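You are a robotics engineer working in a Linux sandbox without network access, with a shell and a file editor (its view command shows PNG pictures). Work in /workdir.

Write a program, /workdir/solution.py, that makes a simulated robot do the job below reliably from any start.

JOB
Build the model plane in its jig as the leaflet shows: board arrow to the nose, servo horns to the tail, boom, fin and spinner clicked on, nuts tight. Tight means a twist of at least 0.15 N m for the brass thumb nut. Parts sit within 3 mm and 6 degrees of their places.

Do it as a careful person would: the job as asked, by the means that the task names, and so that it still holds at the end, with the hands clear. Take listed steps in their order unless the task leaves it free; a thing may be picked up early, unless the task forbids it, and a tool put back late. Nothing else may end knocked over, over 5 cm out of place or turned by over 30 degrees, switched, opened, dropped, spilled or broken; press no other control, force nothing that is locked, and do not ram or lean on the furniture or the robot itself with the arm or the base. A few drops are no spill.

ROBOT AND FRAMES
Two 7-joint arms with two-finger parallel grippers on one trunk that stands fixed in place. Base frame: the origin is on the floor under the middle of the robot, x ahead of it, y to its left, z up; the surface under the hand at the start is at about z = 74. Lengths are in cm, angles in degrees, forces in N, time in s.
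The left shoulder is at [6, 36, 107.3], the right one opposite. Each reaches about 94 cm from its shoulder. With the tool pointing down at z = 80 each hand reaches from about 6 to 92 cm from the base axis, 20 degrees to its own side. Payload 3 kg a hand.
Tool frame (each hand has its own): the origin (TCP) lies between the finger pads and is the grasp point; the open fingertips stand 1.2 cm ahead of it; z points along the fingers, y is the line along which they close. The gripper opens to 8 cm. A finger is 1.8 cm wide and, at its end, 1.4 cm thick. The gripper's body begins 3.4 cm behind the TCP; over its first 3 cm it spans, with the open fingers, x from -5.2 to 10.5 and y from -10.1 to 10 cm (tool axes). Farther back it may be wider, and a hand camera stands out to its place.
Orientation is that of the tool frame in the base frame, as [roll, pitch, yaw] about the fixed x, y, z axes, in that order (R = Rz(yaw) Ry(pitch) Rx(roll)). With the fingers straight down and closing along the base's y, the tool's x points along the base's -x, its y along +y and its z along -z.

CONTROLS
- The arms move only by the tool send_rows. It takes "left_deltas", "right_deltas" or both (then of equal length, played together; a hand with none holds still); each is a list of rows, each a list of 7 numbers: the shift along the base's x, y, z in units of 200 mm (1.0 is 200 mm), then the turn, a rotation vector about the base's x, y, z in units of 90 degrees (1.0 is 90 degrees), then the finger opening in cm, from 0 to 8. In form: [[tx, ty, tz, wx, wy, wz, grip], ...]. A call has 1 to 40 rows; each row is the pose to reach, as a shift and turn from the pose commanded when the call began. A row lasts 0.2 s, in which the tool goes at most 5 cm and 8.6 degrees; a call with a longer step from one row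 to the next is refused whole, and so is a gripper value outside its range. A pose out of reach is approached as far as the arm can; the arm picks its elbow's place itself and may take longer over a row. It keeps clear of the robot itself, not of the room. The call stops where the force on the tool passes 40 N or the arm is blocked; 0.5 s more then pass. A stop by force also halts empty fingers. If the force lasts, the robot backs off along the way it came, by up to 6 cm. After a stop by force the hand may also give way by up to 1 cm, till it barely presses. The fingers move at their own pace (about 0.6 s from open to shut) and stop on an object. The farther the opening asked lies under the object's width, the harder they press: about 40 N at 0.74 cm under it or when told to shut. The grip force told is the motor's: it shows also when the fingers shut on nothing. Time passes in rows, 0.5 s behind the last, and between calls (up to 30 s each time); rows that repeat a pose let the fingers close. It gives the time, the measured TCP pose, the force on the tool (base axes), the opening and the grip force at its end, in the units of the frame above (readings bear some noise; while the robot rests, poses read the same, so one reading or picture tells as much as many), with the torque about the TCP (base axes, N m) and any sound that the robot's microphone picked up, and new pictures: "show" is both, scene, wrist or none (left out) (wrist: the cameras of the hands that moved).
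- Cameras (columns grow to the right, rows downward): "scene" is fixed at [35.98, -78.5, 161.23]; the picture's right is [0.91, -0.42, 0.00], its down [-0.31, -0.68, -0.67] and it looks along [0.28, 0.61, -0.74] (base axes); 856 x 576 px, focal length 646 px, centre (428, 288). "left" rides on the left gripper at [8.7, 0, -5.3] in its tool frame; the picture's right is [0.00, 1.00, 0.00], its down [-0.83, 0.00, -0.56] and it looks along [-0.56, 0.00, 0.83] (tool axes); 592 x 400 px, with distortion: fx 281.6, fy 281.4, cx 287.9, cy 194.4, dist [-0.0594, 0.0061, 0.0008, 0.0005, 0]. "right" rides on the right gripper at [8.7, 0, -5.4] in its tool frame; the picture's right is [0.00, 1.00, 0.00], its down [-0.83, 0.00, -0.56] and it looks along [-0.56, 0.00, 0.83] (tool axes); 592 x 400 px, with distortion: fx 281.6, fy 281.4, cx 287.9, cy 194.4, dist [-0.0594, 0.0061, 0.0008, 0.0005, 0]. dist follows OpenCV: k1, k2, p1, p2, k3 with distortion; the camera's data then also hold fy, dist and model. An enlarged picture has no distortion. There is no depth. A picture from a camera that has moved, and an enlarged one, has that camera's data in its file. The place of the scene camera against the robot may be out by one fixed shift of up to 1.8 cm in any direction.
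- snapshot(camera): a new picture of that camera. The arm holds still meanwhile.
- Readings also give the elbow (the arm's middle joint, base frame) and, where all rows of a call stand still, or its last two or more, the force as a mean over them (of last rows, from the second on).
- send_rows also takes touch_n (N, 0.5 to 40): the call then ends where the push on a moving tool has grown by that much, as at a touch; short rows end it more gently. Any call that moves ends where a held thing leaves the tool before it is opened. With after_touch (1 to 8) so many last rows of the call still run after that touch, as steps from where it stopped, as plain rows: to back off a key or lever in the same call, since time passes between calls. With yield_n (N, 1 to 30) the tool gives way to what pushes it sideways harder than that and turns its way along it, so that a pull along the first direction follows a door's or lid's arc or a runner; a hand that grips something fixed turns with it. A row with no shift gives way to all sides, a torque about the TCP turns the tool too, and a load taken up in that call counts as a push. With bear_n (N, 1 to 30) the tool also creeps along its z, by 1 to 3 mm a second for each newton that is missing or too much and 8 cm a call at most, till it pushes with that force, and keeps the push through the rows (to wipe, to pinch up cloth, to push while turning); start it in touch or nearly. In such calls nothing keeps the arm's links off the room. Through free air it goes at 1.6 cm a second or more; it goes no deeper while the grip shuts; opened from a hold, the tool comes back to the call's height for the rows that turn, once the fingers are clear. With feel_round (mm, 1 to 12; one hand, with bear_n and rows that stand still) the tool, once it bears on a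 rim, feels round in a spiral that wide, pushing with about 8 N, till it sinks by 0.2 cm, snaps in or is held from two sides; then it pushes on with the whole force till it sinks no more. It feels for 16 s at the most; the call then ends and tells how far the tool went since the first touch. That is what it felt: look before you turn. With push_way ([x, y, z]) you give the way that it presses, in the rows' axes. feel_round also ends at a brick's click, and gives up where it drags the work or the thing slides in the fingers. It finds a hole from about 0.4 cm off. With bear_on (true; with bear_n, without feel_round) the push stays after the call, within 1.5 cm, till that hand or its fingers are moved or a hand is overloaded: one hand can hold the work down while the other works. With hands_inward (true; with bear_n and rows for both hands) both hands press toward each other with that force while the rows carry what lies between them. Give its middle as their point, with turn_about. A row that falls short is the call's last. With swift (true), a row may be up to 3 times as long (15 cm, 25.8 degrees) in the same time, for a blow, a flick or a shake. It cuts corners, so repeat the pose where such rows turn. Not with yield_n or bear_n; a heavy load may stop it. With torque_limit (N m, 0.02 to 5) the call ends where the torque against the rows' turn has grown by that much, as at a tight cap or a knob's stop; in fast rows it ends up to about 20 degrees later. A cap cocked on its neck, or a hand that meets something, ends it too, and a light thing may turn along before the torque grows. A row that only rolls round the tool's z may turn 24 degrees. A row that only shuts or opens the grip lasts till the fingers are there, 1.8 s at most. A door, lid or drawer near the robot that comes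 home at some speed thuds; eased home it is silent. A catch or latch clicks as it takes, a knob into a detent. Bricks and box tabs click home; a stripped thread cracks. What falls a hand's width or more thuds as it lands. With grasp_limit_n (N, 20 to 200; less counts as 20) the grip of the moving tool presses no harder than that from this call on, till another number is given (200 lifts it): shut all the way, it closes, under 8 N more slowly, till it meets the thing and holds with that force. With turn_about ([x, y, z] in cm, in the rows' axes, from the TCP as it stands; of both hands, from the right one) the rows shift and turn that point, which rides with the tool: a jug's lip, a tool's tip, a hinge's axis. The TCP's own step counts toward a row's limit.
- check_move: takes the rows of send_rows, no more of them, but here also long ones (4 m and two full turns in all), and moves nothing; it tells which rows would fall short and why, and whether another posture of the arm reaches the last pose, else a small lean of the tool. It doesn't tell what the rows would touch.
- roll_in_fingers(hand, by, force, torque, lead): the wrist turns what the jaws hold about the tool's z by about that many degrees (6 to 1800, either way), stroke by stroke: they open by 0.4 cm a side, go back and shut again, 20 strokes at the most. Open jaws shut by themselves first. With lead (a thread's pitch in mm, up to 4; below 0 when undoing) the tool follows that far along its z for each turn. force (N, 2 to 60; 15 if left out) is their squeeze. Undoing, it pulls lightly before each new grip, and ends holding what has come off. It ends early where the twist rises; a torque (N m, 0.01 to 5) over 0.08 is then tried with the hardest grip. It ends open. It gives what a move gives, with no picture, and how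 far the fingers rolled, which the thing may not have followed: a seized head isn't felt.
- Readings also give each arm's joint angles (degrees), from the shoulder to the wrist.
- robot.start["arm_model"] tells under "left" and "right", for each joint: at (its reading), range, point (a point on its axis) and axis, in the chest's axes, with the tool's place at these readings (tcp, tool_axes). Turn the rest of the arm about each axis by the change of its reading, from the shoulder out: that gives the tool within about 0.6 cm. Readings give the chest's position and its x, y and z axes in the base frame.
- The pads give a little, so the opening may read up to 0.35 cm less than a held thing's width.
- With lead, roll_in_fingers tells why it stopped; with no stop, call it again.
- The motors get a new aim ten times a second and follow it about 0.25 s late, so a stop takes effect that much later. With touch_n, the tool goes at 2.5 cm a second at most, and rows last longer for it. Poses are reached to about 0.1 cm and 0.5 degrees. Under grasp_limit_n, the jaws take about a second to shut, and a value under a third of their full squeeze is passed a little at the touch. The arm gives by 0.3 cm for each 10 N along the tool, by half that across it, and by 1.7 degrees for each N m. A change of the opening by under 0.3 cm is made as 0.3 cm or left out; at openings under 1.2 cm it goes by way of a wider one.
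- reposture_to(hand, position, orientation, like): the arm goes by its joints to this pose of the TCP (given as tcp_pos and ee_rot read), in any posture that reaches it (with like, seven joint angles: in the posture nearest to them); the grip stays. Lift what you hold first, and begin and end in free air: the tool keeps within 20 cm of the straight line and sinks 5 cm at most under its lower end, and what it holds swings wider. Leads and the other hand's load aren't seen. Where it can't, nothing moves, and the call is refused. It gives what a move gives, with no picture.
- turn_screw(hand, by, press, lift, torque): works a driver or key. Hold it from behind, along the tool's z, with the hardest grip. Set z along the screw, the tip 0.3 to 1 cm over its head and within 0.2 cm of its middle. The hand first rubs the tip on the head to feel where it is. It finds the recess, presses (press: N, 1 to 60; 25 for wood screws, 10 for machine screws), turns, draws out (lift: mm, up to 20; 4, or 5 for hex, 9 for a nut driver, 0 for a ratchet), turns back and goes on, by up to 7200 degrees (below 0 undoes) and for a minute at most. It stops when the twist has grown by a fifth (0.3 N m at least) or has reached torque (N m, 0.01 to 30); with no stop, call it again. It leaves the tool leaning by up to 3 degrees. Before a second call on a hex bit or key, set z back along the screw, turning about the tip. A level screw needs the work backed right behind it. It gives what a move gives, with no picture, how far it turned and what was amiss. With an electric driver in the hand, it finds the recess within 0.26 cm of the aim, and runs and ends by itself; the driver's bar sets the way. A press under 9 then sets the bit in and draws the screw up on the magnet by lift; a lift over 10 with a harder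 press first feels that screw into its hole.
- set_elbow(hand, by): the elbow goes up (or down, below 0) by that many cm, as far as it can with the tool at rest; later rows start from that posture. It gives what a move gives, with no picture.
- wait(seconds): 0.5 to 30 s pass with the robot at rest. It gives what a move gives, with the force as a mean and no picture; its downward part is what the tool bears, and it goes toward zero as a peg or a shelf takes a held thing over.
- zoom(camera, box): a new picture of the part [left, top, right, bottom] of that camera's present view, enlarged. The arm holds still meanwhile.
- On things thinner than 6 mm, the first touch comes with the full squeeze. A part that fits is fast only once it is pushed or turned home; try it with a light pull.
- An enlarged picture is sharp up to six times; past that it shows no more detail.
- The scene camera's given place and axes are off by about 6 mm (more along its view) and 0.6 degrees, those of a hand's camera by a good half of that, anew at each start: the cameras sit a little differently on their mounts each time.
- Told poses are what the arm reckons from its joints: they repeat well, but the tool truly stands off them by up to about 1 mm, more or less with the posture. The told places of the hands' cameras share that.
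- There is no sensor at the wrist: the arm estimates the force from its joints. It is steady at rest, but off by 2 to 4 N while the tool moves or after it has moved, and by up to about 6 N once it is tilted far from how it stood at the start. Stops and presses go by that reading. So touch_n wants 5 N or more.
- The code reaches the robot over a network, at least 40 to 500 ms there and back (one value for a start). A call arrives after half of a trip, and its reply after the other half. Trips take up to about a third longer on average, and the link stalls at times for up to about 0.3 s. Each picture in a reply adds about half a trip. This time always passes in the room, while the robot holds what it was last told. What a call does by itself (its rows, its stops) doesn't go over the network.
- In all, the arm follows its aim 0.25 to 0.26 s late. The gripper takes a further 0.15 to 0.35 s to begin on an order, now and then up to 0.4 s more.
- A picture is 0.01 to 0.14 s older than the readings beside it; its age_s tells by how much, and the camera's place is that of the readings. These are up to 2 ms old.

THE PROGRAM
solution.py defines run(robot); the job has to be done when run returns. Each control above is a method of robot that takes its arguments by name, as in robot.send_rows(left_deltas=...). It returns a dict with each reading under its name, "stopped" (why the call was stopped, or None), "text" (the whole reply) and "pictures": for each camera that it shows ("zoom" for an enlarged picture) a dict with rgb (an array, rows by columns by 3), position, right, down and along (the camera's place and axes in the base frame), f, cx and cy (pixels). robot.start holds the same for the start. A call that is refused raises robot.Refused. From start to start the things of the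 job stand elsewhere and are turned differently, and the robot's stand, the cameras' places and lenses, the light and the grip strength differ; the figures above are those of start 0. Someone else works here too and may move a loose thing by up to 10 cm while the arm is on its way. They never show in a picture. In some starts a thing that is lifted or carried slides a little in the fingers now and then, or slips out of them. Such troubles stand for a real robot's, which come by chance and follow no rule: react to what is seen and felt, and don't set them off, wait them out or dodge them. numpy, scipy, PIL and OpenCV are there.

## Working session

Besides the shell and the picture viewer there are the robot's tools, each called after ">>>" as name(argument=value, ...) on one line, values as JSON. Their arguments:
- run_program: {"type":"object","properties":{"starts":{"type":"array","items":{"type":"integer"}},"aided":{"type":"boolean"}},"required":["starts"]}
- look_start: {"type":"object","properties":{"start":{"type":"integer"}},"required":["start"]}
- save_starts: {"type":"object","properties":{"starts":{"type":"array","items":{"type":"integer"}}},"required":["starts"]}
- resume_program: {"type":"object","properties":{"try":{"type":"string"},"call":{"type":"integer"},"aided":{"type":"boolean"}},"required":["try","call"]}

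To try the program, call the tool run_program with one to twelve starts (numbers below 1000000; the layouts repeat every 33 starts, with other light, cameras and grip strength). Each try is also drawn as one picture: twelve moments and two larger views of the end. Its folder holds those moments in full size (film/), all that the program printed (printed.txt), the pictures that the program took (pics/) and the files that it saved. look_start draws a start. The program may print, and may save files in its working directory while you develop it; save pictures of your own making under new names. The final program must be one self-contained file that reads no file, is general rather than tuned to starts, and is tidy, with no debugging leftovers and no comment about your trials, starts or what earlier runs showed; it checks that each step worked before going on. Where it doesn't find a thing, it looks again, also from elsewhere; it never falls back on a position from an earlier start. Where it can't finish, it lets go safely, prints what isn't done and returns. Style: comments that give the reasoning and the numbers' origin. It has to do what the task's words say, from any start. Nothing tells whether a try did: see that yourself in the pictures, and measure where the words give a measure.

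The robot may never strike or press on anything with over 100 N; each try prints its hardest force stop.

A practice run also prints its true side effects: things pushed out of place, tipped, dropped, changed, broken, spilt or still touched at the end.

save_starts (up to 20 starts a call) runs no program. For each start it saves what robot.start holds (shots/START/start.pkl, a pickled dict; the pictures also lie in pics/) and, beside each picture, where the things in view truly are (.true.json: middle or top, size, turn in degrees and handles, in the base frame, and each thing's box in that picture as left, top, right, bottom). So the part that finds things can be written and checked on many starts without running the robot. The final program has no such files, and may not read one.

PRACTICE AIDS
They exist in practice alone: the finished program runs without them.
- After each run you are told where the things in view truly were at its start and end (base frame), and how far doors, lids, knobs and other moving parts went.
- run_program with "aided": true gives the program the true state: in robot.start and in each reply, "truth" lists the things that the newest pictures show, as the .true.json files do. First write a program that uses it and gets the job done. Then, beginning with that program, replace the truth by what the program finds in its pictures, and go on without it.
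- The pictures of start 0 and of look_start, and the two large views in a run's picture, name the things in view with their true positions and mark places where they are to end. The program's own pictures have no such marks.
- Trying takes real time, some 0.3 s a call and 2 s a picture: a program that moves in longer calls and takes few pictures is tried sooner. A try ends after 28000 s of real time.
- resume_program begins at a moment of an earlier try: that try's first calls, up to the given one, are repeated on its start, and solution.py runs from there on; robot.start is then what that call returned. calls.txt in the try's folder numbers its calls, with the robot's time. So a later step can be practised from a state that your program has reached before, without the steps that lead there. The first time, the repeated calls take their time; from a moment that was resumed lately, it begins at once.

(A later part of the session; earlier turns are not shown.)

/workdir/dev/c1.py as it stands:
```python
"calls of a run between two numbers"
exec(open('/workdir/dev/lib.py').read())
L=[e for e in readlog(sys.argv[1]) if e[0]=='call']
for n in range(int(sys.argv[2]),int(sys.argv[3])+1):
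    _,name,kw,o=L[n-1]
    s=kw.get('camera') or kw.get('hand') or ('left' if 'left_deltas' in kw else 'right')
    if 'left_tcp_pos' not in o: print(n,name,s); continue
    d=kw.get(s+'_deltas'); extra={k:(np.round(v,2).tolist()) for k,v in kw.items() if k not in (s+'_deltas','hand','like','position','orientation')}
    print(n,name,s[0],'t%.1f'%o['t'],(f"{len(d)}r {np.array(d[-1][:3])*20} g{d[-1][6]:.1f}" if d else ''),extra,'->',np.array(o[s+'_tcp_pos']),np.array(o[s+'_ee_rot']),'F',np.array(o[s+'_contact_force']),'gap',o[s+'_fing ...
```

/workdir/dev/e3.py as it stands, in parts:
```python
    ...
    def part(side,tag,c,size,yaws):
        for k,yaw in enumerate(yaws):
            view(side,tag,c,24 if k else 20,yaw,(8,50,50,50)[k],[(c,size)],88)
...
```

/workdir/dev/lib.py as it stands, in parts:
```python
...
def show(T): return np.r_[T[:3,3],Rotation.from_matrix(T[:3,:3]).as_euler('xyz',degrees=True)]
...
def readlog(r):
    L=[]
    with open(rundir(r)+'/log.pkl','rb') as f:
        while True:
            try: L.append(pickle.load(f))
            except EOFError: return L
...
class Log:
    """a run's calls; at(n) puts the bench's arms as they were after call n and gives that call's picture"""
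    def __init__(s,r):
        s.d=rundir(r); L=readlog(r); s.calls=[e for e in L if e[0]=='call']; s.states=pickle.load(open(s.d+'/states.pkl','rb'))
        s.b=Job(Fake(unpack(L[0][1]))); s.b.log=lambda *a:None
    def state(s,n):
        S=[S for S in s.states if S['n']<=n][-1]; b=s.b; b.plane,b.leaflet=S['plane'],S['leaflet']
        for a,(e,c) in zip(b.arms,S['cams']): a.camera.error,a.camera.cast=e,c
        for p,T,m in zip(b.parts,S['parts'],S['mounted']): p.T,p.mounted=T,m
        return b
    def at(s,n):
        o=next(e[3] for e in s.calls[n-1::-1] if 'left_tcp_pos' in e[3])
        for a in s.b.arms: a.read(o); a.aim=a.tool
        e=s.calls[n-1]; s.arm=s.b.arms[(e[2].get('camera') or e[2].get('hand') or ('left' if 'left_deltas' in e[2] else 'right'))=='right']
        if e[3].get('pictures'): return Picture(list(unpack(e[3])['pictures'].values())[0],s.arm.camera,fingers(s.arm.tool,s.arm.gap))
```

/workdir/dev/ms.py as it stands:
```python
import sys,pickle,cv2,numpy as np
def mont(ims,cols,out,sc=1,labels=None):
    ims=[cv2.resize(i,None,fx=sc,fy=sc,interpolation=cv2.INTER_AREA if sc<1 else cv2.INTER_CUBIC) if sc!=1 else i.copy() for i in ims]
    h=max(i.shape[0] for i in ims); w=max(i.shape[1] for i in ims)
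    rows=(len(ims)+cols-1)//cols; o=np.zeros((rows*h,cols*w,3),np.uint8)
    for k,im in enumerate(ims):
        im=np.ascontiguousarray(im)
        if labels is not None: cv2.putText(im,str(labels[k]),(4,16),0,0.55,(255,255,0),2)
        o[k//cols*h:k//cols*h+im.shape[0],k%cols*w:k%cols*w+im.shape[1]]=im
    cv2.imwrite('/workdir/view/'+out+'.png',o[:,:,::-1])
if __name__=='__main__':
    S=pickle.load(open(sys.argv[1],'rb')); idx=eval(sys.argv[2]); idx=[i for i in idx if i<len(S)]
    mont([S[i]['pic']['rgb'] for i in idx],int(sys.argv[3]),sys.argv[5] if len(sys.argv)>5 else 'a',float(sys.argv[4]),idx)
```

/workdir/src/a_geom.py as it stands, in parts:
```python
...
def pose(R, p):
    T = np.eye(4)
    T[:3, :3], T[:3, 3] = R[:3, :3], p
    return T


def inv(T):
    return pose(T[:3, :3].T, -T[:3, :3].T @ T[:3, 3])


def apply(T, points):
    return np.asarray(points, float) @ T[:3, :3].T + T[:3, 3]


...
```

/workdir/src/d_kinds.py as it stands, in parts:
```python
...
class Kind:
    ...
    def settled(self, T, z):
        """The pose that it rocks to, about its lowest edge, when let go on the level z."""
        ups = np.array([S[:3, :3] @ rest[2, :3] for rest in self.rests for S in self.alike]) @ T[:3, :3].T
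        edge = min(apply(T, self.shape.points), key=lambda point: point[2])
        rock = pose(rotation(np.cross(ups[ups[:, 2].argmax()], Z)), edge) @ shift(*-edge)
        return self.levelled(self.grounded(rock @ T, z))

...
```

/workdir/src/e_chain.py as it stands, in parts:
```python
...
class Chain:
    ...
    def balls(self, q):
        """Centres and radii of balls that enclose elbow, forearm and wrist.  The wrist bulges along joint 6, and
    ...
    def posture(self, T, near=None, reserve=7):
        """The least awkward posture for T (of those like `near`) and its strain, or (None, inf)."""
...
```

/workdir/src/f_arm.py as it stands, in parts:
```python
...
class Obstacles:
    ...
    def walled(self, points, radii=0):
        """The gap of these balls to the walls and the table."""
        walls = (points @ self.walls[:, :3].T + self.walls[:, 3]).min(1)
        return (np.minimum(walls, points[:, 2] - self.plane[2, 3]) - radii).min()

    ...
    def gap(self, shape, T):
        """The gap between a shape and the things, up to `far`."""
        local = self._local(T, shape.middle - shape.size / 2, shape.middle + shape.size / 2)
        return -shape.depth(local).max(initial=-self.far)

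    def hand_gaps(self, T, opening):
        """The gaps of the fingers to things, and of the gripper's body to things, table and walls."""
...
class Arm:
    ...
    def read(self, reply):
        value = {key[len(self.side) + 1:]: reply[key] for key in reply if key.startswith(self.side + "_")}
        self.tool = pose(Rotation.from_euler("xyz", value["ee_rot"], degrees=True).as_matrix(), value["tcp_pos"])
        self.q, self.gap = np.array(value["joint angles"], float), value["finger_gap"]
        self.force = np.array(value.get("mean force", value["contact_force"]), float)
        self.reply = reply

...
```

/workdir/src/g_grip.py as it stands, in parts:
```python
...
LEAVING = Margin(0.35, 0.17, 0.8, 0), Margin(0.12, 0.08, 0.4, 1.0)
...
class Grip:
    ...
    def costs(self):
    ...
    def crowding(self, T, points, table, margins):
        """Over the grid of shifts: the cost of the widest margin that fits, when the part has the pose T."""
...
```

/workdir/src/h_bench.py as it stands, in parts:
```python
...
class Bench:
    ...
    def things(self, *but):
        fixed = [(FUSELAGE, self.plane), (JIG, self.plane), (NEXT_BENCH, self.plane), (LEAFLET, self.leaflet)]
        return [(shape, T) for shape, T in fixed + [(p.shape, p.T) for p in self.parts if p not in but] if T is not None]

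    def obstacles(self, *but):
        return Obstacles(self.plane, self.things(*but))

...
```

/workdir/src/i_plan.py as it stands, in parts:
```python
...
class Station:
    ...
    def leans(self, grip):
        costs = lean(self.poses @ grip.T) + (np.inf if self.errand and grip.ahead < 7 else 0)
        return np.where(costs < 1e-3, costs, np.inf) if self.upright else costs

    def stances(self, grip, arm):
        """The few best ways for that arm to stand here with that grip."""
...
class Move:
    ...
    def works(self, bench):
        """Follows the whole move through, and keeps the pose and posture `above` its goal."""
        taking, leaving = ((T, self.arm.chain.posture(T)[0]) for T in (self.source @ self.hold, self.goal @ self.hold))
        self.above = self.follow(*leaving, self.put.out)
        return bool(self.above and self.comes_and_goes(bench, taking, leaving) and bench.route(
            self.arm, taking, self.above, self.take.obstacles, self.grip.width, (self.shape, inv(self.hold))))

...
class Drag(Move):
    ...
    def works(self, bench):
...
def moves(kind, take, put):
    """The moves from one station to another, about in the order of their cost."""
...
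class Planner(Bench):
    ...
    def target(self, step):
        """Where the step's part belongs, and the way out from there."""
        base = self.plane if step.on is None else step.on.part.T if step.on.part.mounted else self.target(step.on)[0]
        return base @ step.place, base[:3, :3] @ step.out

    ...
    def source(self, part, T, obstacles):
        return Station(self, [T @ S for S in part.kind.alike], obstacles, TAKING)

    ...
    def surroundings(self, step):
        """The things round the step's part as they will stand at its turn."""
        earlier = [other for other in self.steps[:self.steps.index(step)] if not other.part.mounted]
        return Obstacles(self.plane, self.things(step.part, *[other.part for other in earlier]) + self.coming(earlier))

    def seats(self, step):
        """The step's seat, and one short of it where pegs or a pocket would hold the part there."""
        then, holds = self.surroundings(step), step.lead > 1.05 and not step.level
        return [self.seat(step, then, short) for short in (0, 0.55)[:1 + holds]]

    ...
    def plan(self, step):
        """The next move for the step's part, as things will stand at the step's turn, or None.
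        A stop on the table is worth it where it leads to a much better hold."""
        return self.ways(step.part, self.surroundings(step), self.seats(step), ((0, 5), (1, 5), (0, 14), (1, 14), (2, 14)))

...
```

```bash
cd /workdir && python dev/c1.py 043_start141 133 139 | cut -c1-230; python dev/c1.py 043_start141 174 179 | cut -c1-230; cat > /tmp/t.py <<'E'
exec(open('/workdir/dev/lib.py').read())
L=Log('043_start141')
for n in (138,150,164,178,186,199,206,218,230,247,264,277,291,307):
    b=L.state(n); L.at(n); arm=L.arm; o=L.calls[n-1][3]
    c,r=arm.chain.balls(arm.q); res=[]
    for sh,T in b.things():
        pts=apply(T,sh.cloud); d=cKDTree(pts).query(c)[0]-r
        res.append((d.min(),int(d.argmin()),[k for k,v in globals().items() if v is sh and k!='sh']))
    hg=b.obstacles().hand_gaps(arm.tool,arm.gap)
    print(n,arm.side[0],show(arm.tool).round(0),'F',arm.force,'Tq',o[arm.side+'_ft_torque'],'hand',np.round(hg,1),'walls %.1f'%b.obstacles().walled(c,r),[(round(a,1),k,nm) for a,k,nm in sorted(res,key=lambda t:t[0])[:2]])
print(show(b.plane),show(b.leaflet)); print(c,r)
E
python /tmp/t.py; sed -n 24,34p src/e_chain.py >/dev/null; grep -n -A12 "def balls" src/e_chain.py; grep -n -B2 -A8 "^LEAFLET" src/b_kit.py
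```

```text
133 reposture_to l t271.4  {} -> [82.15  3.55 86.04] [-176.8  -34.5   20.2] F [ 0.5  0.2 -0.2] gap 7.96  
134 reposture_to l t272.4  {} -> [82.08  3.57 81.88] [-176.8  -34.5   20.3] F [-0.8 -1.2  1. ] gap 7.96  
135 send_rows l t273.2 1r [ 0.   0.  -0.6] g8.0 {} -> [82.12  3.51 81.36] [-176.9  -34.5   20.3] F [-0.4  0.4  0.4] gap 7.96  
136 zoom left
137 send_rows l t274.6 3r [ 1.81  0.91 -2.88] g8.0 {} -> [83.92  4.48 78.48] [-176.8  -34.4   20.3] F [-2.6 -3.  -0.9] gap 7.96  
138 send_rows l t277.1 8r [ 1.53  0.74 -2.47] g8.0 {'touch_n': 8} -> [85.95  5.3  77.4 ] [-177.8  -35.1   21.1] F [-2.  -1.2 -0.7] gap 7.96 stopped in row 8 (left hand): the arm was blocked (forearm on somethin 
139 send_rows l t279.9 8r [-2.88 -1.43  4.62] g8.0 {'touch_n': 12} -> [82.95  3.83 81.8 ] [-177.7  -35.    21. ] F [ 0.1 -0.6 -0.1] gap 7.96  
174 reposture_to l t426.9  {} -> [82.38  0.83 83.19] [159.1 -38.3  22.4] F [0.9 0.8 0.6] gap 7.96  
175 send_rows l t427.8 2r [ 0.   0.  -2.1] g8.0 {} -> [82.46  0.81 81.19] [159.  -38.2  22.6] F [-1.5 -1.   1.9] gap 7.96  
176 send_rows l t429.4 1r [0. 0. 0.] g0.6 {} -> [82.44  0.83 81.08] [159.1 -38.2  22.5] F [-1.5  0.3  0.8] gap 0.66  
177 zoom left
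178 send_rows l t430.8 3r [ 2.35 -0.39 -2.57] g0.6 {} -> [83.75  0.83 80.7 ] [158.8 -38.6  22.9] F [-1.3 -1.  -0.1] gap 0.66 stopped in row 3 (left hand): the arm was blocked (forearm on somethin 
179 send_rows l t431.9 2r [-1.3   0.03  0.41] g0.6 {'touch_n': 12} -> [82.37  0.81 80.94] [158.8 -37.9  22.8] F [-1.1 -1.  -1.9] gap 0.66  
138 l [  86.    5.   77. -178.  -35.   21.] F [-2.  -1.2 -0.7] Tq [0.11, -0.08, -0.14] hand [0.9 2.2] walls 6.4 [(np.float64(0.3), 5, ['FUSELAGE']), (np.float64(0.4), 5, [])]
150 l [  86.    5.   76. -180.  -29.   14.] F [-1.2 -2.   1. ] Tq [0.21, -0.08, -0.08] hand [0.5 1.3] walls 5.8 [(np.float64(0.1), 5, ['FUSELAGE']), (np.float64(0.6), 5, [])]
164 l [  86.    4.   78. -175.  -36.    4.] F [-2.7 -1.5 -2.2] Tq [0.2, -0.31, 0.03] hand [1.3 0.7] walls 7.1 [(np.float64(0.2), 5, ['FUSELAGE']), (np.float64(1.1), 5, [])]
178 l [ 84.   1.  81. 159. -39.  23.] F [-1.3 -1.  -0.1] Tq [0.15, 0.08, -0.02] hand [2.5 1.8] walls 8.6 [(np.float64(0.1), 5, ['FUSELAGE']), (np.float64(1.3), 5, ['JIG'])]
186 l [ 85.   6.  78. 178. -35.  30.] F [ 0.6 -1.9 -0.6] Tq [0.26, 0.14, 0.02] hand [1.3 2.5] walls 7.4 [(np.float64(1.5), 5, ['FUSELAGE']), (np.float64(1.7), 5, [])]
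199 l [ 84.   1.  80. 160. -35.  19.] F [0.1 1.7 0.1] Tq [-0.13, 0.14, -0.14] hand [2.5 2. ] walls 8.5 [(np.float64(-0.1), 5, ['FUSELAGE']), (np.float64(1.3), 5, ['JIG'])]
206 l [  88.    7.   78. -172.  -35.   -4.] F [-2.   0.6 -1.4] Tq [0.09, -0.12, -0.12] hand [1.1 2.5] walls 7.2 [(np.float64(0.3), 5, ['FUSELAGE']), (np.float64(1.7), 5, [])]
218 l [ 88.   7.  78. 178. -34.   5.] F [-2.2 -0.3  0.4] Tq [0.13, -0.1, -0.2] hand [1.1 2.5] walls 6.9 [(np.float64(0.1), 5, ['FUSELAGE']), (np.float64(2.0), 5, [])]
230 l [ 85.   3.  79. 173. -32. -28.] F [-1.5  0.5  2.8] Tq [0.22, 0.13, -0.1] hand [2.2 2.1] walls 7.9 [(np.float64(3.6), 4, ['JIG']), (np.float64(3.8), 6, ['FUSELAGE'])]
247 r [  86.    0.   76. -179.  -32.   29.] F [-0.4 -1.7 -1.3] Tq [0.1, -0.11, 0.13] hand [1.1 1.1] walls 5.6 [(np.float64(-3.0), 5, ['FUSELAGE']), (np.float64(-0.8), 4, [])]
264 r [  86.    0.   77. -176.  -34.   36.] F [-0.9 -0.6 -1.4] Tq [-0.28, -0.17, -0.04] hand [0.6 1. ] walls 6.0 [(np.float64(-2.3), 5, ['FUSELAGE']), (np.float64(0.1), 7, ['JIG'])]
277 l [ 86.   3.  78. 177. -30.  19.] F [-1.3 -0.7  0.4] Tq [0.13, 0.13, -0.2] hand [0.8 1.8] walls 6.9 [(np.float64(0.4), 5, []), (np.float64(0.9), 5, [])]
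291 r [ 86.  -3.  80. 164. -36.  34.] F [-1.5 -1.9  0.5] Tq [-0.11, -0.13, 0.29] hand [2.2 0.7] walls 8.4 [(np.float64(0.0), 4, ['FUSELAGE']), (np.float64(0.2), 4, [])]
307 r [ 86.  -3.  79. 166. -34.  34.] F [-1.4 -1.3 -1.9] Tq [-0.18, -0.32, 0.19] hand [1.9 0.6] walls 8.2 [(np.float64(-0.0), 4, []), (np.float64(0.3), 6, ['FUSELAGE'])]
[ 67.1   -8.58  74.05  -0.    -0.   -90.11] [ 89.46  -4.62  74.38  -0.5    0.   -89.91]
[[ 36.22 -23.74 108.49]
 [ 52.67 -17.09 100.07]
 [ 55.52  -9.54  94.59]
 [ 62.97 -19.32  98.82]
 [ 65.39  -5.55  89.54]
 [ 72.84 -15.33  93.77]
 [ 69.11 -10.44  91.66]
 [ 79.84  -3.75  88.23]
 [ 75.15  -4.54  94.67]
 [ 71.05  -5.23 100.3 ]] [11.   9.   6.   6.   6.   6.   6.5  6.   6.5  6.5]
63:    def balls(self, q):
64-        """Centres and radii of balls that enclose elbow, forearm and wrist.  The wrist bulges along joint 6, and
65-        the housing of joint 7 ends 29 cm behind the TCP."""
66-        links = self.links(q)
67-        elbow, wrist = (apply(links[k], self.points[k]) for k in (3, 4))
68-        across = 6.5 * links[4][:3, :3] @ self.axes[5]
69-        fore = wrist + 0.3 * (elbow - wrist)
70-        housing = apply(links[6] @ self.tool, [(0, 0, -11), (0, 0, -19), (0, 0, -26)])
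71-        return (np.array([elbow, (elbow + wrist) / 2, fore + across, fore - across, wrist + across, wrist - across,
72-                          wrist, *housing]), np.array([11, 9, 6, 6, 6, 6, 6.5, 6, 6.5, 6.5]))
73-
74-    def slack(self, T):
75-        """How much farther from the shoulder the wrist could be, with the tool at T."""
163-SIDEWAYS = turn(Z, 90) @ turn(X, 90)
164-# The leaflet is an A3 sheet that leans back by 32 degrees on a stand; its origin is the middle of its foot.
165:LEAFLET = Shape([slab([(0, 0), (15.74, 25.19), (18.5, 0)], -21, 21, "white", SIDEWAYS)], step=0.3)
166-# What may stand on the next bench, which begins 55 cm ahead of the tray's middle.
167-NEXT_BENCH = Shape([box(58, 80, -40, 45, 0, 7, "blue"), box(58, 80, 15, 45, 7, 28, "blue")], step=1.0)
```

View /workdir/runs/043_start141/film.png

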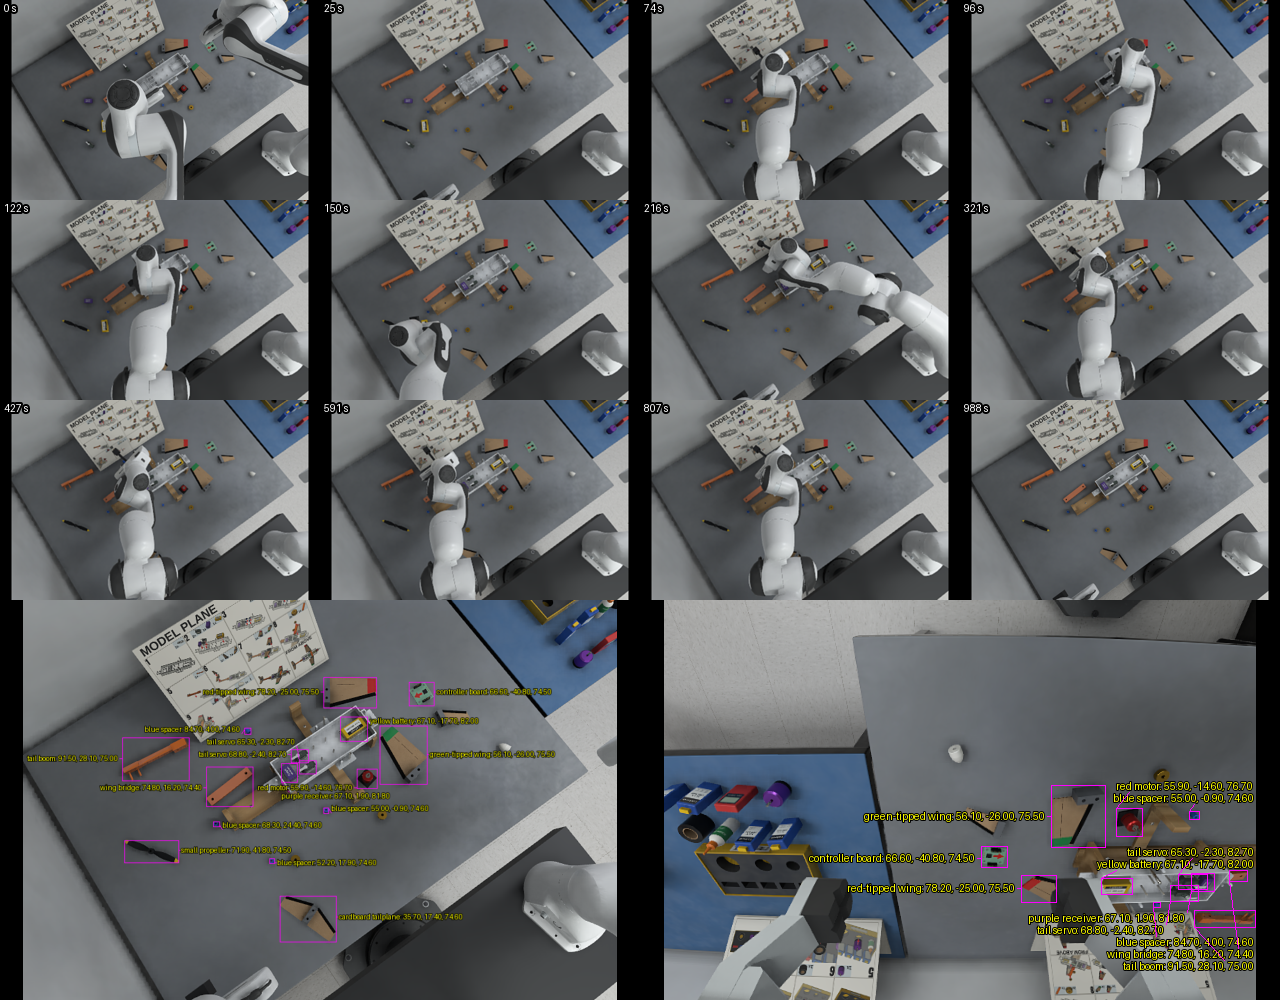

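```bash
cd /workdir && cat > /tmp/t.py <<'E'
exec(open('/workdir/dev/lib.py').read())
import re
def rep(L,n):
    b=L.state(n); L.at(n); arm=L.arm; o=L.calls[n-1][3]; ch=arm.chain
    links=ch.links(arm.q); elbow,wrist=(apply(links[k],ch.points[k]) for k in (3,4)); ax=links[4][:3,:3]@ch.axes[5]
    fo=links[4][:3,:3]@ch.axes[4]; fo=fo*np.sign(fo@(elbow-wrist))
    F=pose(np.c_[ax,fo,np.cross(ax,fo)],wrist); P=apply(inv(F),b.obstacles().points)
    out=[]
    for c in (9,-9,0):
        d=np.linalg.norm(P-(c,0,0),axis=1); out.append(f"{c:+d}: {d.min():.1f} {P[d.argmin()].round(1)}")
    print(L.d[-12:],n,arm.side[0],'q5 %.0f'%arm.q[4],re.sub(r'.*hand\): ','',o['stopped'] or '')[:42].ljust(42),' '.join(out))
for r in sorted(glob.glob('/workdir/runs/0[34]*_start*')):
    if not os.path.exists(r+'/calls.txt') or not os.path.exists(r+'/states.pkl'): continue
    if r[14:17] not in ('043','039','035','034'): continue
    C=[e for e in readlog(r) if e[0]=='call']
    ns=[i+1 for i,e in enumerate(C) if 'blocked' in (e[3].get('stopped') or '')]
    if ns:
        L=Log(r)
        for n in ns: rep(L,n)
print(L.b.arms[0].chain.axes[5],L.b.arms[1].chain.axes[5])
E
python /tmp/t.py
```

```text
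043_start141 138 l q5 -40 the arm was blocked (forearm on something  +9: 17.2 [-5.9 -7.2 -4.5] -9: 4.5 [-12.   -3.3  -0.9] +0: 10.2 [-7.  -5.8 -4.6]
043_start141 164 l q5 -40 the arm was blocked (forearm on something  +9: 17.6 [-6.1 -8.7 -2.1] -9: 4.7 [-11.5  -2.6  -3. ] +0: 10.2 [-7.2 -4.7 -5.5]
043_start141 178 l q5 -35 the arm was blocked (forearm on something  +9: 16.9 [ -0.1  -6.6 -12.7] -9: 4.8 [-10.7  -4.4  -0.4] +0: 9.7 [-6.3 -6.9 -2.5]
043_start141 186 l q5 -38 the arm was blocked (forearm on something  +9: 18.3 [-6.5 -8.7 -4.5] -9: 6.0 [-12.5  -4.7  -1.1] +0: 11.5 [-7.9 -6.9 -4.8]
043_start141 199 l q5 -23 the arm was blocked; the commanded pose is +9: 13.9 [  4.6  -6.  -11.7] -9: 5.3 [-9.6 -4.6 -2.4] +0: 8.7 [-4.3 -6.6 -3.7]
043_start141 206 l q5 -31 the arm was blocked (forearm on something  +9: 17.0 [ -0.9  -1.9 -13.6] -9: 4.8 [-11.9  -2.9  -2.6] +0: 10.7 [-9.  -3.3 -4.8]
043_start141 218 l q5 -24 the arm was blocked (forearm on something  +9: 14.9 [  0.5  -2.2 -12.1] -9: 5.0 [-11.9  -3.1  -2.7] +0: 10.4 [-8.7 -3.5 -4.4]
043_start141 277 l q5 -28 the arm was blocked (forearm on something  +9: 16.2 [-4.4 -7.  -5.8] -9: 5.0 [-11.   -3.1  -3.4] +0: 9.9 [-5.6 -5.4 -6.2]
043_start141 291 r q5 -29 the arm was blocked (forearm on something  +9: 4.7 [11.  -4.3 -0.6] -9: 10.2 [-1.4 -5.6 -3.8] +0: 6.8 [-1.  -5.5 -3.9]
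043_start141 307 r q5 -24 the arm was blocked (forearm on something  +9: 4.7 [10.6 -3.9 -2. ] -9: 9.6 [-2.  -5.2 -4.1] +0: 6.8 [-1.6 -5.1 -4.2]
043_start152 339 l q5 -47 the arm was blocked; the commanded pose is +9: 19.5 [ -4.  -12.9  -6.8] -9: 4.5 [-12.   -3.4  -0.1] +0: 11.5 [-10.3  -5.    1.3]
[ 0.23  0.97 -0.  ] [-0.21  0.98 -0.  ]
```

```bash
cd /workdir && cat > /tmp/t.py <<'E'
exec(open('/workdir/dev/lib.py').read())
L=Log('043_start150'); b=L.state(161); L.at(161)
for s in b.steps[:3]: print(s.kind.name, s.part.mounted, show(inv(b.plane)@s.part.T), show(inv(b.plane)@b.target(s)[0]))
st=b.steps[2]; print('plan',b.plan(st))
seat=b.seats(st)[0]
T=b.target(st)[0]; print('gap',seat.obstacles.gap(st.kind.shape,T))
for g in st.kind.grips:
    for P,l in zip(seat.poses,seat.leans(g)):
        if l<1.0 and g.costs.min()<np.inf:
            c=g.crowding(P,seat.points,b.plane[2,3],LEAVING)+g.costs
            if c.min()<np.inf: print(g.axis,round(g.width,1),round(l,2),c.min().round(2),[len(seat.stances(g,a)) for a in b.arms])
E
python /tmp/t.py | head -40; cat src/g_grip.py; cat dev/sims.sh; awk '$1>=30 && $1<=72' runs/043_start150/log.txt | grep -v merit | sed -E 's/ +/ /g' | cut -c1-150
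```

```text
servo True [-5.84 -1.67  6.78  0.    0.    0.07] [-5.8  -1.7   6.85  0.    0.    0.  ]
servo True [-5.78  1.69  6.76  0.    0.    0.17] [-5.8   1.7   6.85  0.    0.    0.  ]
receiver False [-10.1  -13.63  -0.     0.     0.   -29.78] [-10.4   -0.     6.85   0.     0.     0.  ]
plan <__main__.Move object at 0x7f47be10df40>
gap -1.615433314061665e-07
1 4.0 0.3 2.55 [1, 1]
1 4.0 0.13 1.58 [2, 2]
1 4.0 0.13 1.55 [2, 2]
1 4.0 0.03 1.25 [2, 2]
1 4.0 0.03 1.25 [2, 2]
1 4.0 0.0 0.82 [2, 2]
1 4.0 0.0 0.82 [2, 2]
1 4.0 0.03 1.25 [2, 2]
1 4.0 0.03 1.25 [2, 2]
1 4.0 0.13 1.55 [2, 2]
1 4.0 0.13 1.58 [2, 2]
1 4.0 0.3 2.55 [2, 2]
1 4.0 0.3 2.58 [2, 2]
1 4.0 0.3 2.55 [1, 1]
1 4.0 0.13 1.55 [2, 2]
1 4.0 0.13 1.58 [2, 2]
1 4.0 0.03 1.25 [2, 2]
1 4.0 0.03 1.25 [2, 2]
1 4.0 0.0 0.82 [2, 2]
1 4.0 0.0 0.82 [2, 2]
1 4.0 0.03 1.25 [2, 2]
1 4.0 0.03 1.25 [2, 2]
1 4.0 0.13 1.58 [2, 2]
1 4.0 0.13 1.55 [2, 2]
1 4.0 0.3 2.58 [2, 2]
1 4.0 0.3 2.55 [2, 2]


# ----------------------------------------------------------------------------------------------
# Grips, and the room that the hand needs for them.
# ----------------------------------------------------------------------------------------------

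class Front:
    """How far ahead along z a shape reaches over each point of the xy plane, when it is grown by a margin."""

    def __init__(self, shape, grown, cell):
        self.cell, self.low = cell, shape.points.min(0)[:2] - grown - 2 * cell
        self.high, self.most = shape.points.max(0)[:2] + grown + 2 * cell, shape.points[:, 2].max() + grown
        xy = np.stack(np.meshgrid(*map(np.arange, self.low, self.high + cell, (cell, cell)), indexing="ij"), -1)
        self.z = np.full(xy.shape[:2], -np.inf, np.float32)
        for solid in shape.solids:
            rise = np.where(np.abs(solid.planes[:, 2]) < 1e-6, 1e-6, solid.planes[:, 2])
            meets = (grown - solid.planes[:, 3] - xy @ solid.planes[:, :2].T) / rise
            ahead, behind = meets[..., rise > 0].min(2), meets[..., rise < 0].max(2)
            self.z = np.where(ahead > behind, np.maximum(self.z, ahead), self.z)
        self.z[[0, -1]] = self.z[:, [0, -1]] = -np.inf

    def travel(self, x, y, z, sideways, most):
        """How far the shape can go along z, up to `most`, before it meets a point: for each shift along x."""
        near = (y > self.low[1]) & (y < self.high[1]) & (z < most + self.most) \
            & (x > self.low[0] + sideways[0]) & (x < self.high[0] + sideways[-1])
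        i = np.clip(((x[near] - sideways[:, None] - self.low[0]) / self.cell + 0.5).astype(int), 0, len(self.z) - 1)
        j = ((y[near] - self.low[1]) / self.cell + 0.5).astype(int)
        return (z[near] - self.z[i, j]).min(1, initial=most + 1)


class Margin:
    """The gaps to keep: from each open pad to the part, from the fingers and from the body to all else."""

    def __init__(self, pads, tips, body, cost):
        self.pads, self.tips, self.body, self.cost = pads, tips, body, cost

    @cached_property
    def fronts(self):
        return Front(FINGER, self.tips, 0.02), Front(PALM, self.body, 0.15)

    def travel(self, points, width, sideways, most, give=0.17):
        """How far the tool can go along its z among these points, while its fingers are free to open, and to
        squeeze till the pads have given."""
        x, y, z = points[points[:, 2] > -24].T
        beside = np.abs(y) - np.clip(np.abs(y) - 0.7, width / 2 - give, width / 2 + self.pads)
        return np.minimum(self.fronts[0].travel(x, beside, z, sideways, most), self.fronts[1].travel(x, y, z, sideways, most))


# A part on the table is known to about 1 mm; in the fuselage, the part itself guides the hand.
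TAKING = Margin(0.6, 0.3, 1.0, 0), Margin(0.3, 0.12, 0.5, 1.5)
LEAVING = Margin(0.35, 0.17, 0.8, 0), Margin(0.12, 0.08, 0.4, 1.0)
OWN = Margin(0.5, 0.1, 0.5, 0)


class Grip:
    """The tool's axes on a site of a part.  T is the tool's pose in the part's frame with the TCP midway between the
    site's faces; from there it may be shifted `sideways` (tool x) and `deeper` (tool z), at the `costs` of that grid.
    Where the pads stand askew to the faces, they need more `width` than the part's `thickness`.
    The part reaches `ahead` of the TCP by that much."""

    def __init__(self, shape, site, T):
        axis, self.bounds, self.cost = site
        self.shape, self.axis, self.T, self.thickness = shape, axis, T, np.ptp(self.bounds[axis])
        wide, _, deep = np.abs(T[:3, :3].T) @ (np.ptp(self.bounds, axis=1) * (np.arange(3) != axis)) / 2
        self.askew, self.ahead = abs(T[axis, 1]) < 0.999, apply(inv(T), shape.points)[:, 2].max()
        self.sideways = np.linspace(-0.5, 0.5, 5) if self.askew else np.linspace(-1, 1, 15) * (wide + 0.3)
        self.deeper = np.arange(-deep - 0.9, deep + 0.3, 0.05)

    @cached_property
    def faces(self):
        """Points a mm apart on each of the two faces, in the tool's frame."""
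        spans = [np.linspace(a, b, 2 + int((b - a) / 0.1) if b > a else 1) for a, b in self.bounds]
        return apply(inv(self.T), [np.stack(np.meshgrid(*spans[:self.axis], face, *spans[self.axis + 1:]), -1).reshape(-1, 3)
                                   for face in self.bounds[self.axis]])

    @cached_property
    def width(self):
        return 2 * np.abs(self.faces[np.abs(self.faces[..., 0]) < 1.05 + self.sideways[-1], 1]).max(initial=self.thickness / 2)

    @cached_property
    def costs(self):
        sizes = np.delete(np.ptp(self.bounds, axis=1), self.axis)
        # The pad is 1.8 cm square and ends 1.2 cm ahead of the TCP; its outer mm isn't counted on.
        covered = np.min([(np.abs(x - self.sideways[:, None]) < 0.78).astype(float) @ (np.abs(z[:, None] - self.deeper - 0.3) < 0.8)
                          for x, _, z in self.faces.transpose(0, 2, 1)], 0)
        share = covered / self.faces.shape[1] / np.prod(np.minimum(1.6 / np.maximum(sizes, 1e-3), 1))
        costs = 3 * (1 - np.minimum(share, 1)) ** 2 + 0.25 * np.abs(self.sideways)[:, None] + 0.1 * np.abs(self.deeper + 0.3)
        free = OWN.travel(apply(inv(self.T), self.shape.cloud), self.width, self.sideways, self.deeper[-1], -OWN.tips - 0.04)
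        return np.where((share > 0.28) & (self.deeper < free[:, None]) & (self.width < 7.4), self.cost + costs, np.inf)

    def at(self, index):
        i, j = np.unravel_index(index, self.costs.shape)
        return self.T @ shift(self.sideways[i], 0, self.deeper[j])

    def crowding(self, T, points, table, margins):
        """Over the grid of shifts: the cost of the widest margin that fits, when the part has the pose T."""
        tool, costs = T @ self.T, np.full(self.costs.shape, np.inf)
        height = tool[2, 3] - table + tool[2, 0] * self.sideways[:, None] + tool[2, 2] * self.deeper
        local = None
        for margin in reversed(margins):
            tips = (FINGER.points + (0, self.width / 2 + margin.pads, 0)) * np.array([[(1, 1, 1)], [(1, -1, 1)]])
            lowest = min((tips @ tool[2, :3]).min() - min(margin.tips, 0.17), (PALM.points @ tool[2, :3]).min() - margin.body)
            fits = (height + lowest > 0) & np.isfinite(self.costs)
            if not fits.any():
                break
            local = (points - tool[:3, 3].astype(np.float32)) @ tool[:3, :3].astype(np.float32) if local is None else local
            costs[fits & (self.deeper < margin.travel(local, self.width, self.sideways, self.deeper[-1])[:, None])] = margin.cost
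        return costs
#!/bin/bash
cd /workdir; printf "%s\n" "$@" | xargs -P2 -I{} python -c "
import sys; sys.argv=['x']; exec(open('/workdir/dev/g2.py').read()); sim('{}')" 2>&1 | cut -c1-400
30 cal 14 [ 62.02 -8.37 74.03 -0. -0. -89.96] [array([ 0.05, 0.1 , 0.91, -0.08, -0.03, 0.09]), array([ 0.11, -0.11, -0.06, -0.07, -0.5 , -0.14])] rest
30 leaflet 0.5344184786081314 0.6794554292164311 [ 8.75 25.2 0.4 -0.29 0.02 2.12]
30 servo mount l c2.2 w1.3+1.2/0.2 +30>+30 h[0.76 0. 2.62]
34 sight 0.71/424 [-0.01 -0.02 -0.06] [0.01 0.05 0.3 ]
37 sight 0.60/450 [ 0.03 -0.02 -0.1 ] [0.08 0.05 0.02]
38 shut gap 1.28 of 1.30 37.1
44 hold 0.57 0.55/753 [-0.07 -0.02 0.22] [-0.13 0.4 -0.08] [ 0.2 -0.01 0.07] [ 0.05 0.96 -0.15]
44 base 0.80/872 [0.01 0.03 0.03] [ 0.1 -0.07 -0.02] [0.03 0.05 0.14]
46 in left -0.00 of 1.00 [ 1.9 -1.3 0.2] False
50 base 0.82/1212 [-0.02 0.02 0.05] [-0. -0.04 0.05] [0.03 0.04 0.16]
50 seat 0.62/854 [-0.04 0.03 -0.07] [-0.41 0.11 0.07]
50 servo mount r c1.7 w1.3+1.2/0.2 +20>+20 h[-0.44 0. 2.52]
55 sight 0.62/471 [-0.01 -0.12 -0.08] [0.01 0.01 0.82]
58 sight 0.63/499 [ 0.02 -0.07 -0.13] [-0.11 -0.03 -0.03]
59 shut gap 1.28 of 1.30 36.8
66 hold 0.65 0.66/690 [-0.16 -0.07 0.05] [-0.09 -0.7 0.22] [-0.18 -0.07 0.06] [-0.04 -0.69 0.35]
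66 base 0.82/534 [0. 0.03 0.02] [-0.08 -0.03 0.02] [0.03 0.07 0.12]
68 in left -0.04 of 1.00 [ 0.6 -0.6 0.6] False
72 base 0.84/734 [ 0.07 0.02 -0.01] [-0.02 -0.05 -0.07] [0.03 0.06 0.15]
72 seat 0.62/916 [ 0.02 -0.01 -0.09] [-0.27 -0.26 0.17]
72 receiver move l c1.9 w2.2+1.2/0.7 -10>-10 h[ 0. -1.74 1.52]
```

```bash
cd /workdir && cat > /tmp/t.py <<'E'
exec(open('/workdir/dev/lib.py').read())
L=Log('043_start150')
for n in (131,146,161,176):
    b=L.state(n); L.at(n); st=b.steps[2]; m=b.plan(st)
    print(n,show(m.source),show(m.goal))
obs=b.surroundings(st); seat=b.seats(st)[0]
for name,T in (('now',st.part.T),('then',st.kind.settled(m.goal,b.plane[2,3]))):
    take=b.source(st.part,T,obs)
    for mv in itertools.islice(moves(st.kind,take,seat),14):
        taking,leaving=((T,mv.arm.chain.posture(T)[0]) for T in (mv.source@mv.hold,mv.goal@mv.hold))
        w=mv.works(b)
        print(name,mv.arm.side[0],round(mv.cost,2),mv.grip.cost,round(mv.grip.width,1),w,bool(mv.above),bool(getattr(mv,'hover',0)),np.round(obs.hand_gaps(taking[0],mv.opening),2))
        if w: break
E
python /tmp/t.py
```

```text
131 [  48.46    1.77   74.03   -0.     -0.   -119.7 ] [  48.37    1.61   74.03    0.      0.   -120.  ]
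146 [  48.42    1.71   74.03   -0.      0.   -119.78] [  48.37    1.61   74.03    0.      0.   -120.  ]
161 [  48.38    1.71   74.03   -0.      0.   -119.74] [  48.37    1.61   74.03    0.      0.   -120.  ]
176 [  48.4     1.77   74.03   -0.     -0.   -119.79] [  48.37    1.61   74.03    0.      0.   -120.  ]
then l 4.68 0.0 4.0 True True True [2.5 0.6]
```

```bash
cd /workdir && sed -n 38,62p src/e_chain.py; sed -n 74,128p src/e_chain.py; cat dev/g2.py | head -70
```

```text
class Chain:
    """The seven joints of one arm.  The first three meet in the shoulder, the fifth and sixth in the wrist."""

    def __init__(self, start, side):
        model = start["arm_model"][side]
        chest = pose(np.array(start["chest axes"], float).T, start["chest position"])
        self.at, self.range = np.array(model["at"], float), np.array(model["range"], float)
        self.points, self.axes = apply(chest, model["point"]), unit(np.array(model["axis"]) @ chest[:3, :3].T)
        self.tool = chest @ pose(Rotation.from_matrix(np.array(model["tool_axes"]).T).as_matrix(), model["tcp"])
        self.shoulder = self.points[0]

    def links(self, q):
        """How each link has moved from where the model shows it."""
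        T, out = np.eye(4), []
        for point, axis, angle in zip(self.points, self.axes, np.radians(q - self.at)):
            R = rotation(axis * angle)
            T = T @ pose(R, point - R @ point)
            out.append(T)
        return out

    def forward(self, q):
        return self.links(q)[-1] @ self.tool

    def slack(self, T):
        """How much farther from the shoulder the wrist could be, with the tool at T."""
        shoulder, elbow, wrist = self.points[[0, 3, 4]]
        (x, y, z), (u, v, w) = apply(inv(T), shoulder), apply(inv(self.tool), wrist)
        return np.linalg.norm(elbow - shoulder) + np.linalg.norm(wrist - elbow) - np.hypot(np.hypot(x, y) - np.hypot(u, v), z - w)

    def solutions(self, T, last):
        """The postures that reach T with these angles of joint 7, in closed form (Paden and Kahan)."""
        a, S, P4, W, P7 = self.axes, *self.points[[0, 3, 4, 6]]
        moved = T @ inv(self.tool)
        R = moved[:3, :3] @ spin(a[6], -np.radians(last - self.at[6]))
        to_shoulder = S - apply(moved, P7) - R @ (W - P7)
        u, v = W - P4, S - P4
        bend = swing(a[3], u, v)
        with np.errstate(invalid="ignore"):
            d4 = bend - np.sign(bend) * np.arccos((u @ u + v @ v - np.sum(to_shoulder ** 2, 1))
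                                                  / (2 * np.linalg.norm(u) * np.linalg.norm(v)))
        d5, d6 = two_swings(a[4], a[5], np.einsum("nij,ni->nj", R, to_shoulder), spin(a[3], -d4) @ v - u)
        upper = R @ np.swapaxes(spin(a[3], d4) @ spin(a[4], d5) @ spin(a[5], d6), -1, -2)
        d1, d2 = two_swings(a[0], a[1], a[2], upper @ a[2])
        d3 = swing(a[2], a[1], np.swapaxes(spin(a[0], d1) @ spin(a[1], d2), -1, -2) @ upper @ a[1])
        q = np.stack(np.broadcast_arrays(*np.degrees(np.broadcast_arrays(d1, d2, d3, d4, d5, d6)),
                                         last - self.at[6]), -1).reshape(-1, 7) + self.at
        middle = self.range.mean(1)
        q = (q - middle + 180) % 360 - 180 + middle
        return q[np.isfinite(q).all(1)]

    def strain(self, q, reserve):
        """How awkward postures are: elbow swung aside, joints near their ends, arm stretched (straight at 27).
        Those with less than `reserve` degrees left in a joint are ruled out."""
        # The elbow's bend follows from the distance alone, so it may come closer to its end than the others.
        margin = np.minimum(q - self.range[:, 0], self.range[:, 1] - q + (0, 0, 0, 4, 0, 0, 0))
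        aside = np.sin(np.radians(q[:, 1])) * np.sin(np.radians(q[:, 2]))
        cost = (aside / 0.45) ** 2 + (q[:, 2] / 90) ** 2 + (q[:, 4] / 110) ** 4 \
            + np.sum((np.maximum(28 - margin, 0) / 16) ** 2, 1) + (np.maximum(70 - q[:, 3], 0) / 22) ** 2
        return np.where((margin.min(1) > reserve) & (q[:, 3] > 26 + 2 * reserve), cost, np.inf)

    def posture(self, T, near=None, reserve=7):
        """The least awkward posture for T (of those like `near`) and its strain, or (None, inf)."""
        # Where the arm lies in one plane, its elbow swings far for a tiny turn of joint 7: look closely there.
        flat = -np.degrees(swing(self.axes[6], self.points[4] - self.points[6],
                                 apply(self.tool @ inv(T), self.shoulder) - self.points[6])) + self.at[6]
        close = np.r_[0, np.outer(SIDES, 0.02 * 1.35 ** np.arange(19)).ravel()]
        best, last = (None, np.inf), np.r_[np.arange(*self.range[6], 4.0), flat + close, flat + 180 + close]
        for _ in range(3):
            q = self.solutions(T, last)
            cost = self.strain(q, reserve)
            rank = cost if near is None else cost + np.sum(((q - near) / 25) ** 2, 1)
            if not np.isfinite(cost).any():
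                break
            best = q[rank.argmin()], cost[rank.argmin()]
            if abs(best[0][2]) < 5 and near is None:
                break
            last = best[0][6] + close
        return best
"plays the job through without a robot, from a survey's state"
exec(open('/workdir/dev/lib.py').read())
def describe(m):
    t=lambda T:'%+.0f'%(np.degrees(np.arccos(np.clip(-T[2,2],-1,1)))*(1 if T[2,0]>=0 else -1))
    if isinstance(m,Push): return f"{m.arm.side[0]} c{m.cost:.1f} {m.side.astype(int)} {m.numbers.round(1)}"
    return f"{m.arm.side[0]} c{m.cost:.1f} w{m.grip.width:.1f}+{m.opening-m.grip.width:.1f}/{m.release-m.grip.width:.1f} {t(m.source@m.hold)}>{t(m.goal@m.hold)} h{m.hold[:3,3]}"+(' short' if m.put.short else '')+(f" by {(m.goal-m.source)[:2,3]}" if isinstance(m,Drag) else '')
def _go(s,T,*a,**k):
    q=s.chain.posture(T,s.q,1)[0]
    if q is None: raise Trouble('out of reach')
    s.aim=s.tool=T; s.q=q
def _sw(s,q,T): s.aim=s.tool=T; s.q=q
def _jaws(s,o):
    if abs(o-s.opening)>.01: s.gap=s.opening=o; s.grasp=None
def _feel(s,T,*a): _go(s,T); return np.zeros(3)
def _shut(s,n,o=0): s.gap=s.grasp=s.expect; s.opening=o; s.reply={s.side+'_grasp_force':0}
Arm.go,Arm.swing_to,Arm.jaws,Arm.feel,Arm.shut=_go,_sw,_jaws,_feel,_shut
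Arm.back_off=lambda s,cm:_go(s,s.tool@shift(0,0,-cm))
_lose=Part.lose
def lose(s,near): s.true=s.T; _lose(s,near)
Part.lose=lose
class Sim(Job):
    def views(s,*a): return []
    def check_hold(s,*a): return True
    def sight(s,arm,part,move,T,slack):
        if not isinstance(move,Push): arm.expect=move.grip.thickness-.05
        s.n+=slack==.5; part.T=T; return T
    def draw_out(s,part,move):
        Job.draw_out(s,part,move); part.true=move.goal@inv(move.source)@(move.turned if s.n%2 else move.source)
    def insert(s,step,move): s.travel(move.arm,*move.above,part=step.part); move.arm.go(move.goal@move.hold)
    def press(s,arm,step): arm.clicked=True; step.part.in_hand=inv(arm.tool)@step.kind.nearest(s.target(step)[0],arm.tool@step.part.in_hand)
    def tighten(s,arm): return True
    def check_seat(s,arm,step,fast):
        T,out=s.target(step); T=step.kind.nearest(T,step.part.T); d=(step.part.T-T)[:3,3]@out
        if out[2]>.9: d=min(d,.18) if step.fix=='click' else 0
        step.part.T=shift(*d*out)@T; return d
    def search(s,step):
        part=step.part
        if getattr(part,'true',None) is None: raise Failure('missing '+part.kind.name)
        part.T=part.true
    def log(s,*w):
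        if w[0].startswith('  ') and 'TROUBLE' not in w[0] and not (s.verbose and 'pushes' in w[0]): return
        t=time.time()-s.t; s.t=time.time(); line=' '.join(map(str,w)); s.lines.append('%4.1fs '%t+line)
        if s.verbose: print(s.lines[-1],flush=True)
        if 'TROUBLE' in line or 'blocked' in line or any(k in line for k in ('drag','push','stick','rake')) or t>25 or ' c' in line and float(line.split(' c')[1].split()[0])>5: s.notes.append('[%.0fs %s]'%(t,' '.join(line.split(' w')[0].split(' [')[0].split()[:6])))
        if sum('TROUBLE' in n for n in s.notes)>1: raise Failure('troubles')
def sim(r,verbose=False,change=None):
    global Job
    J,Job=Job,Sim; b=bench_of(r); Job=J; b.t=t0=time.time(); b.lines=[]; b.notes=[]; b.verbose=verbose; b.n=0
    if change: change(b)
    try: b.build(); b.finish(); end='ok'
    except (Trouble,Failure) as e: end='FAIL '+str(e)
    pickle.dump([(p.T,p.mounted) for p in b.parts],open(rundir(r)+'/simend.pkl','wb'))
    print(r,'%.0fs'%(time.time()-t0),b.n,'moves',end,' '.join(b.notes),flush=True); open(rundir(r)+'/sim.txt','w').write('\n'.join(b.lines)+'\n'); return b
def sim_end(r):
    global Job
    J,Job=Job,Sim; b=bench_of(r); Job=J; b.t=time.time(); b.lines=[]; b.notes=[]; b.verbose=True; b.n=0
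    for p,(T,m) in zip(b.parts,pickle.load(open(rundir(r)+'/simend.pkl','rb'))): p.T,p.mounted=T,m
    return b
if sys.argv[0].endswith('g2.py'):
    for r in sys.argv[1:]: sim(r,len(sys.argv)==2)
```

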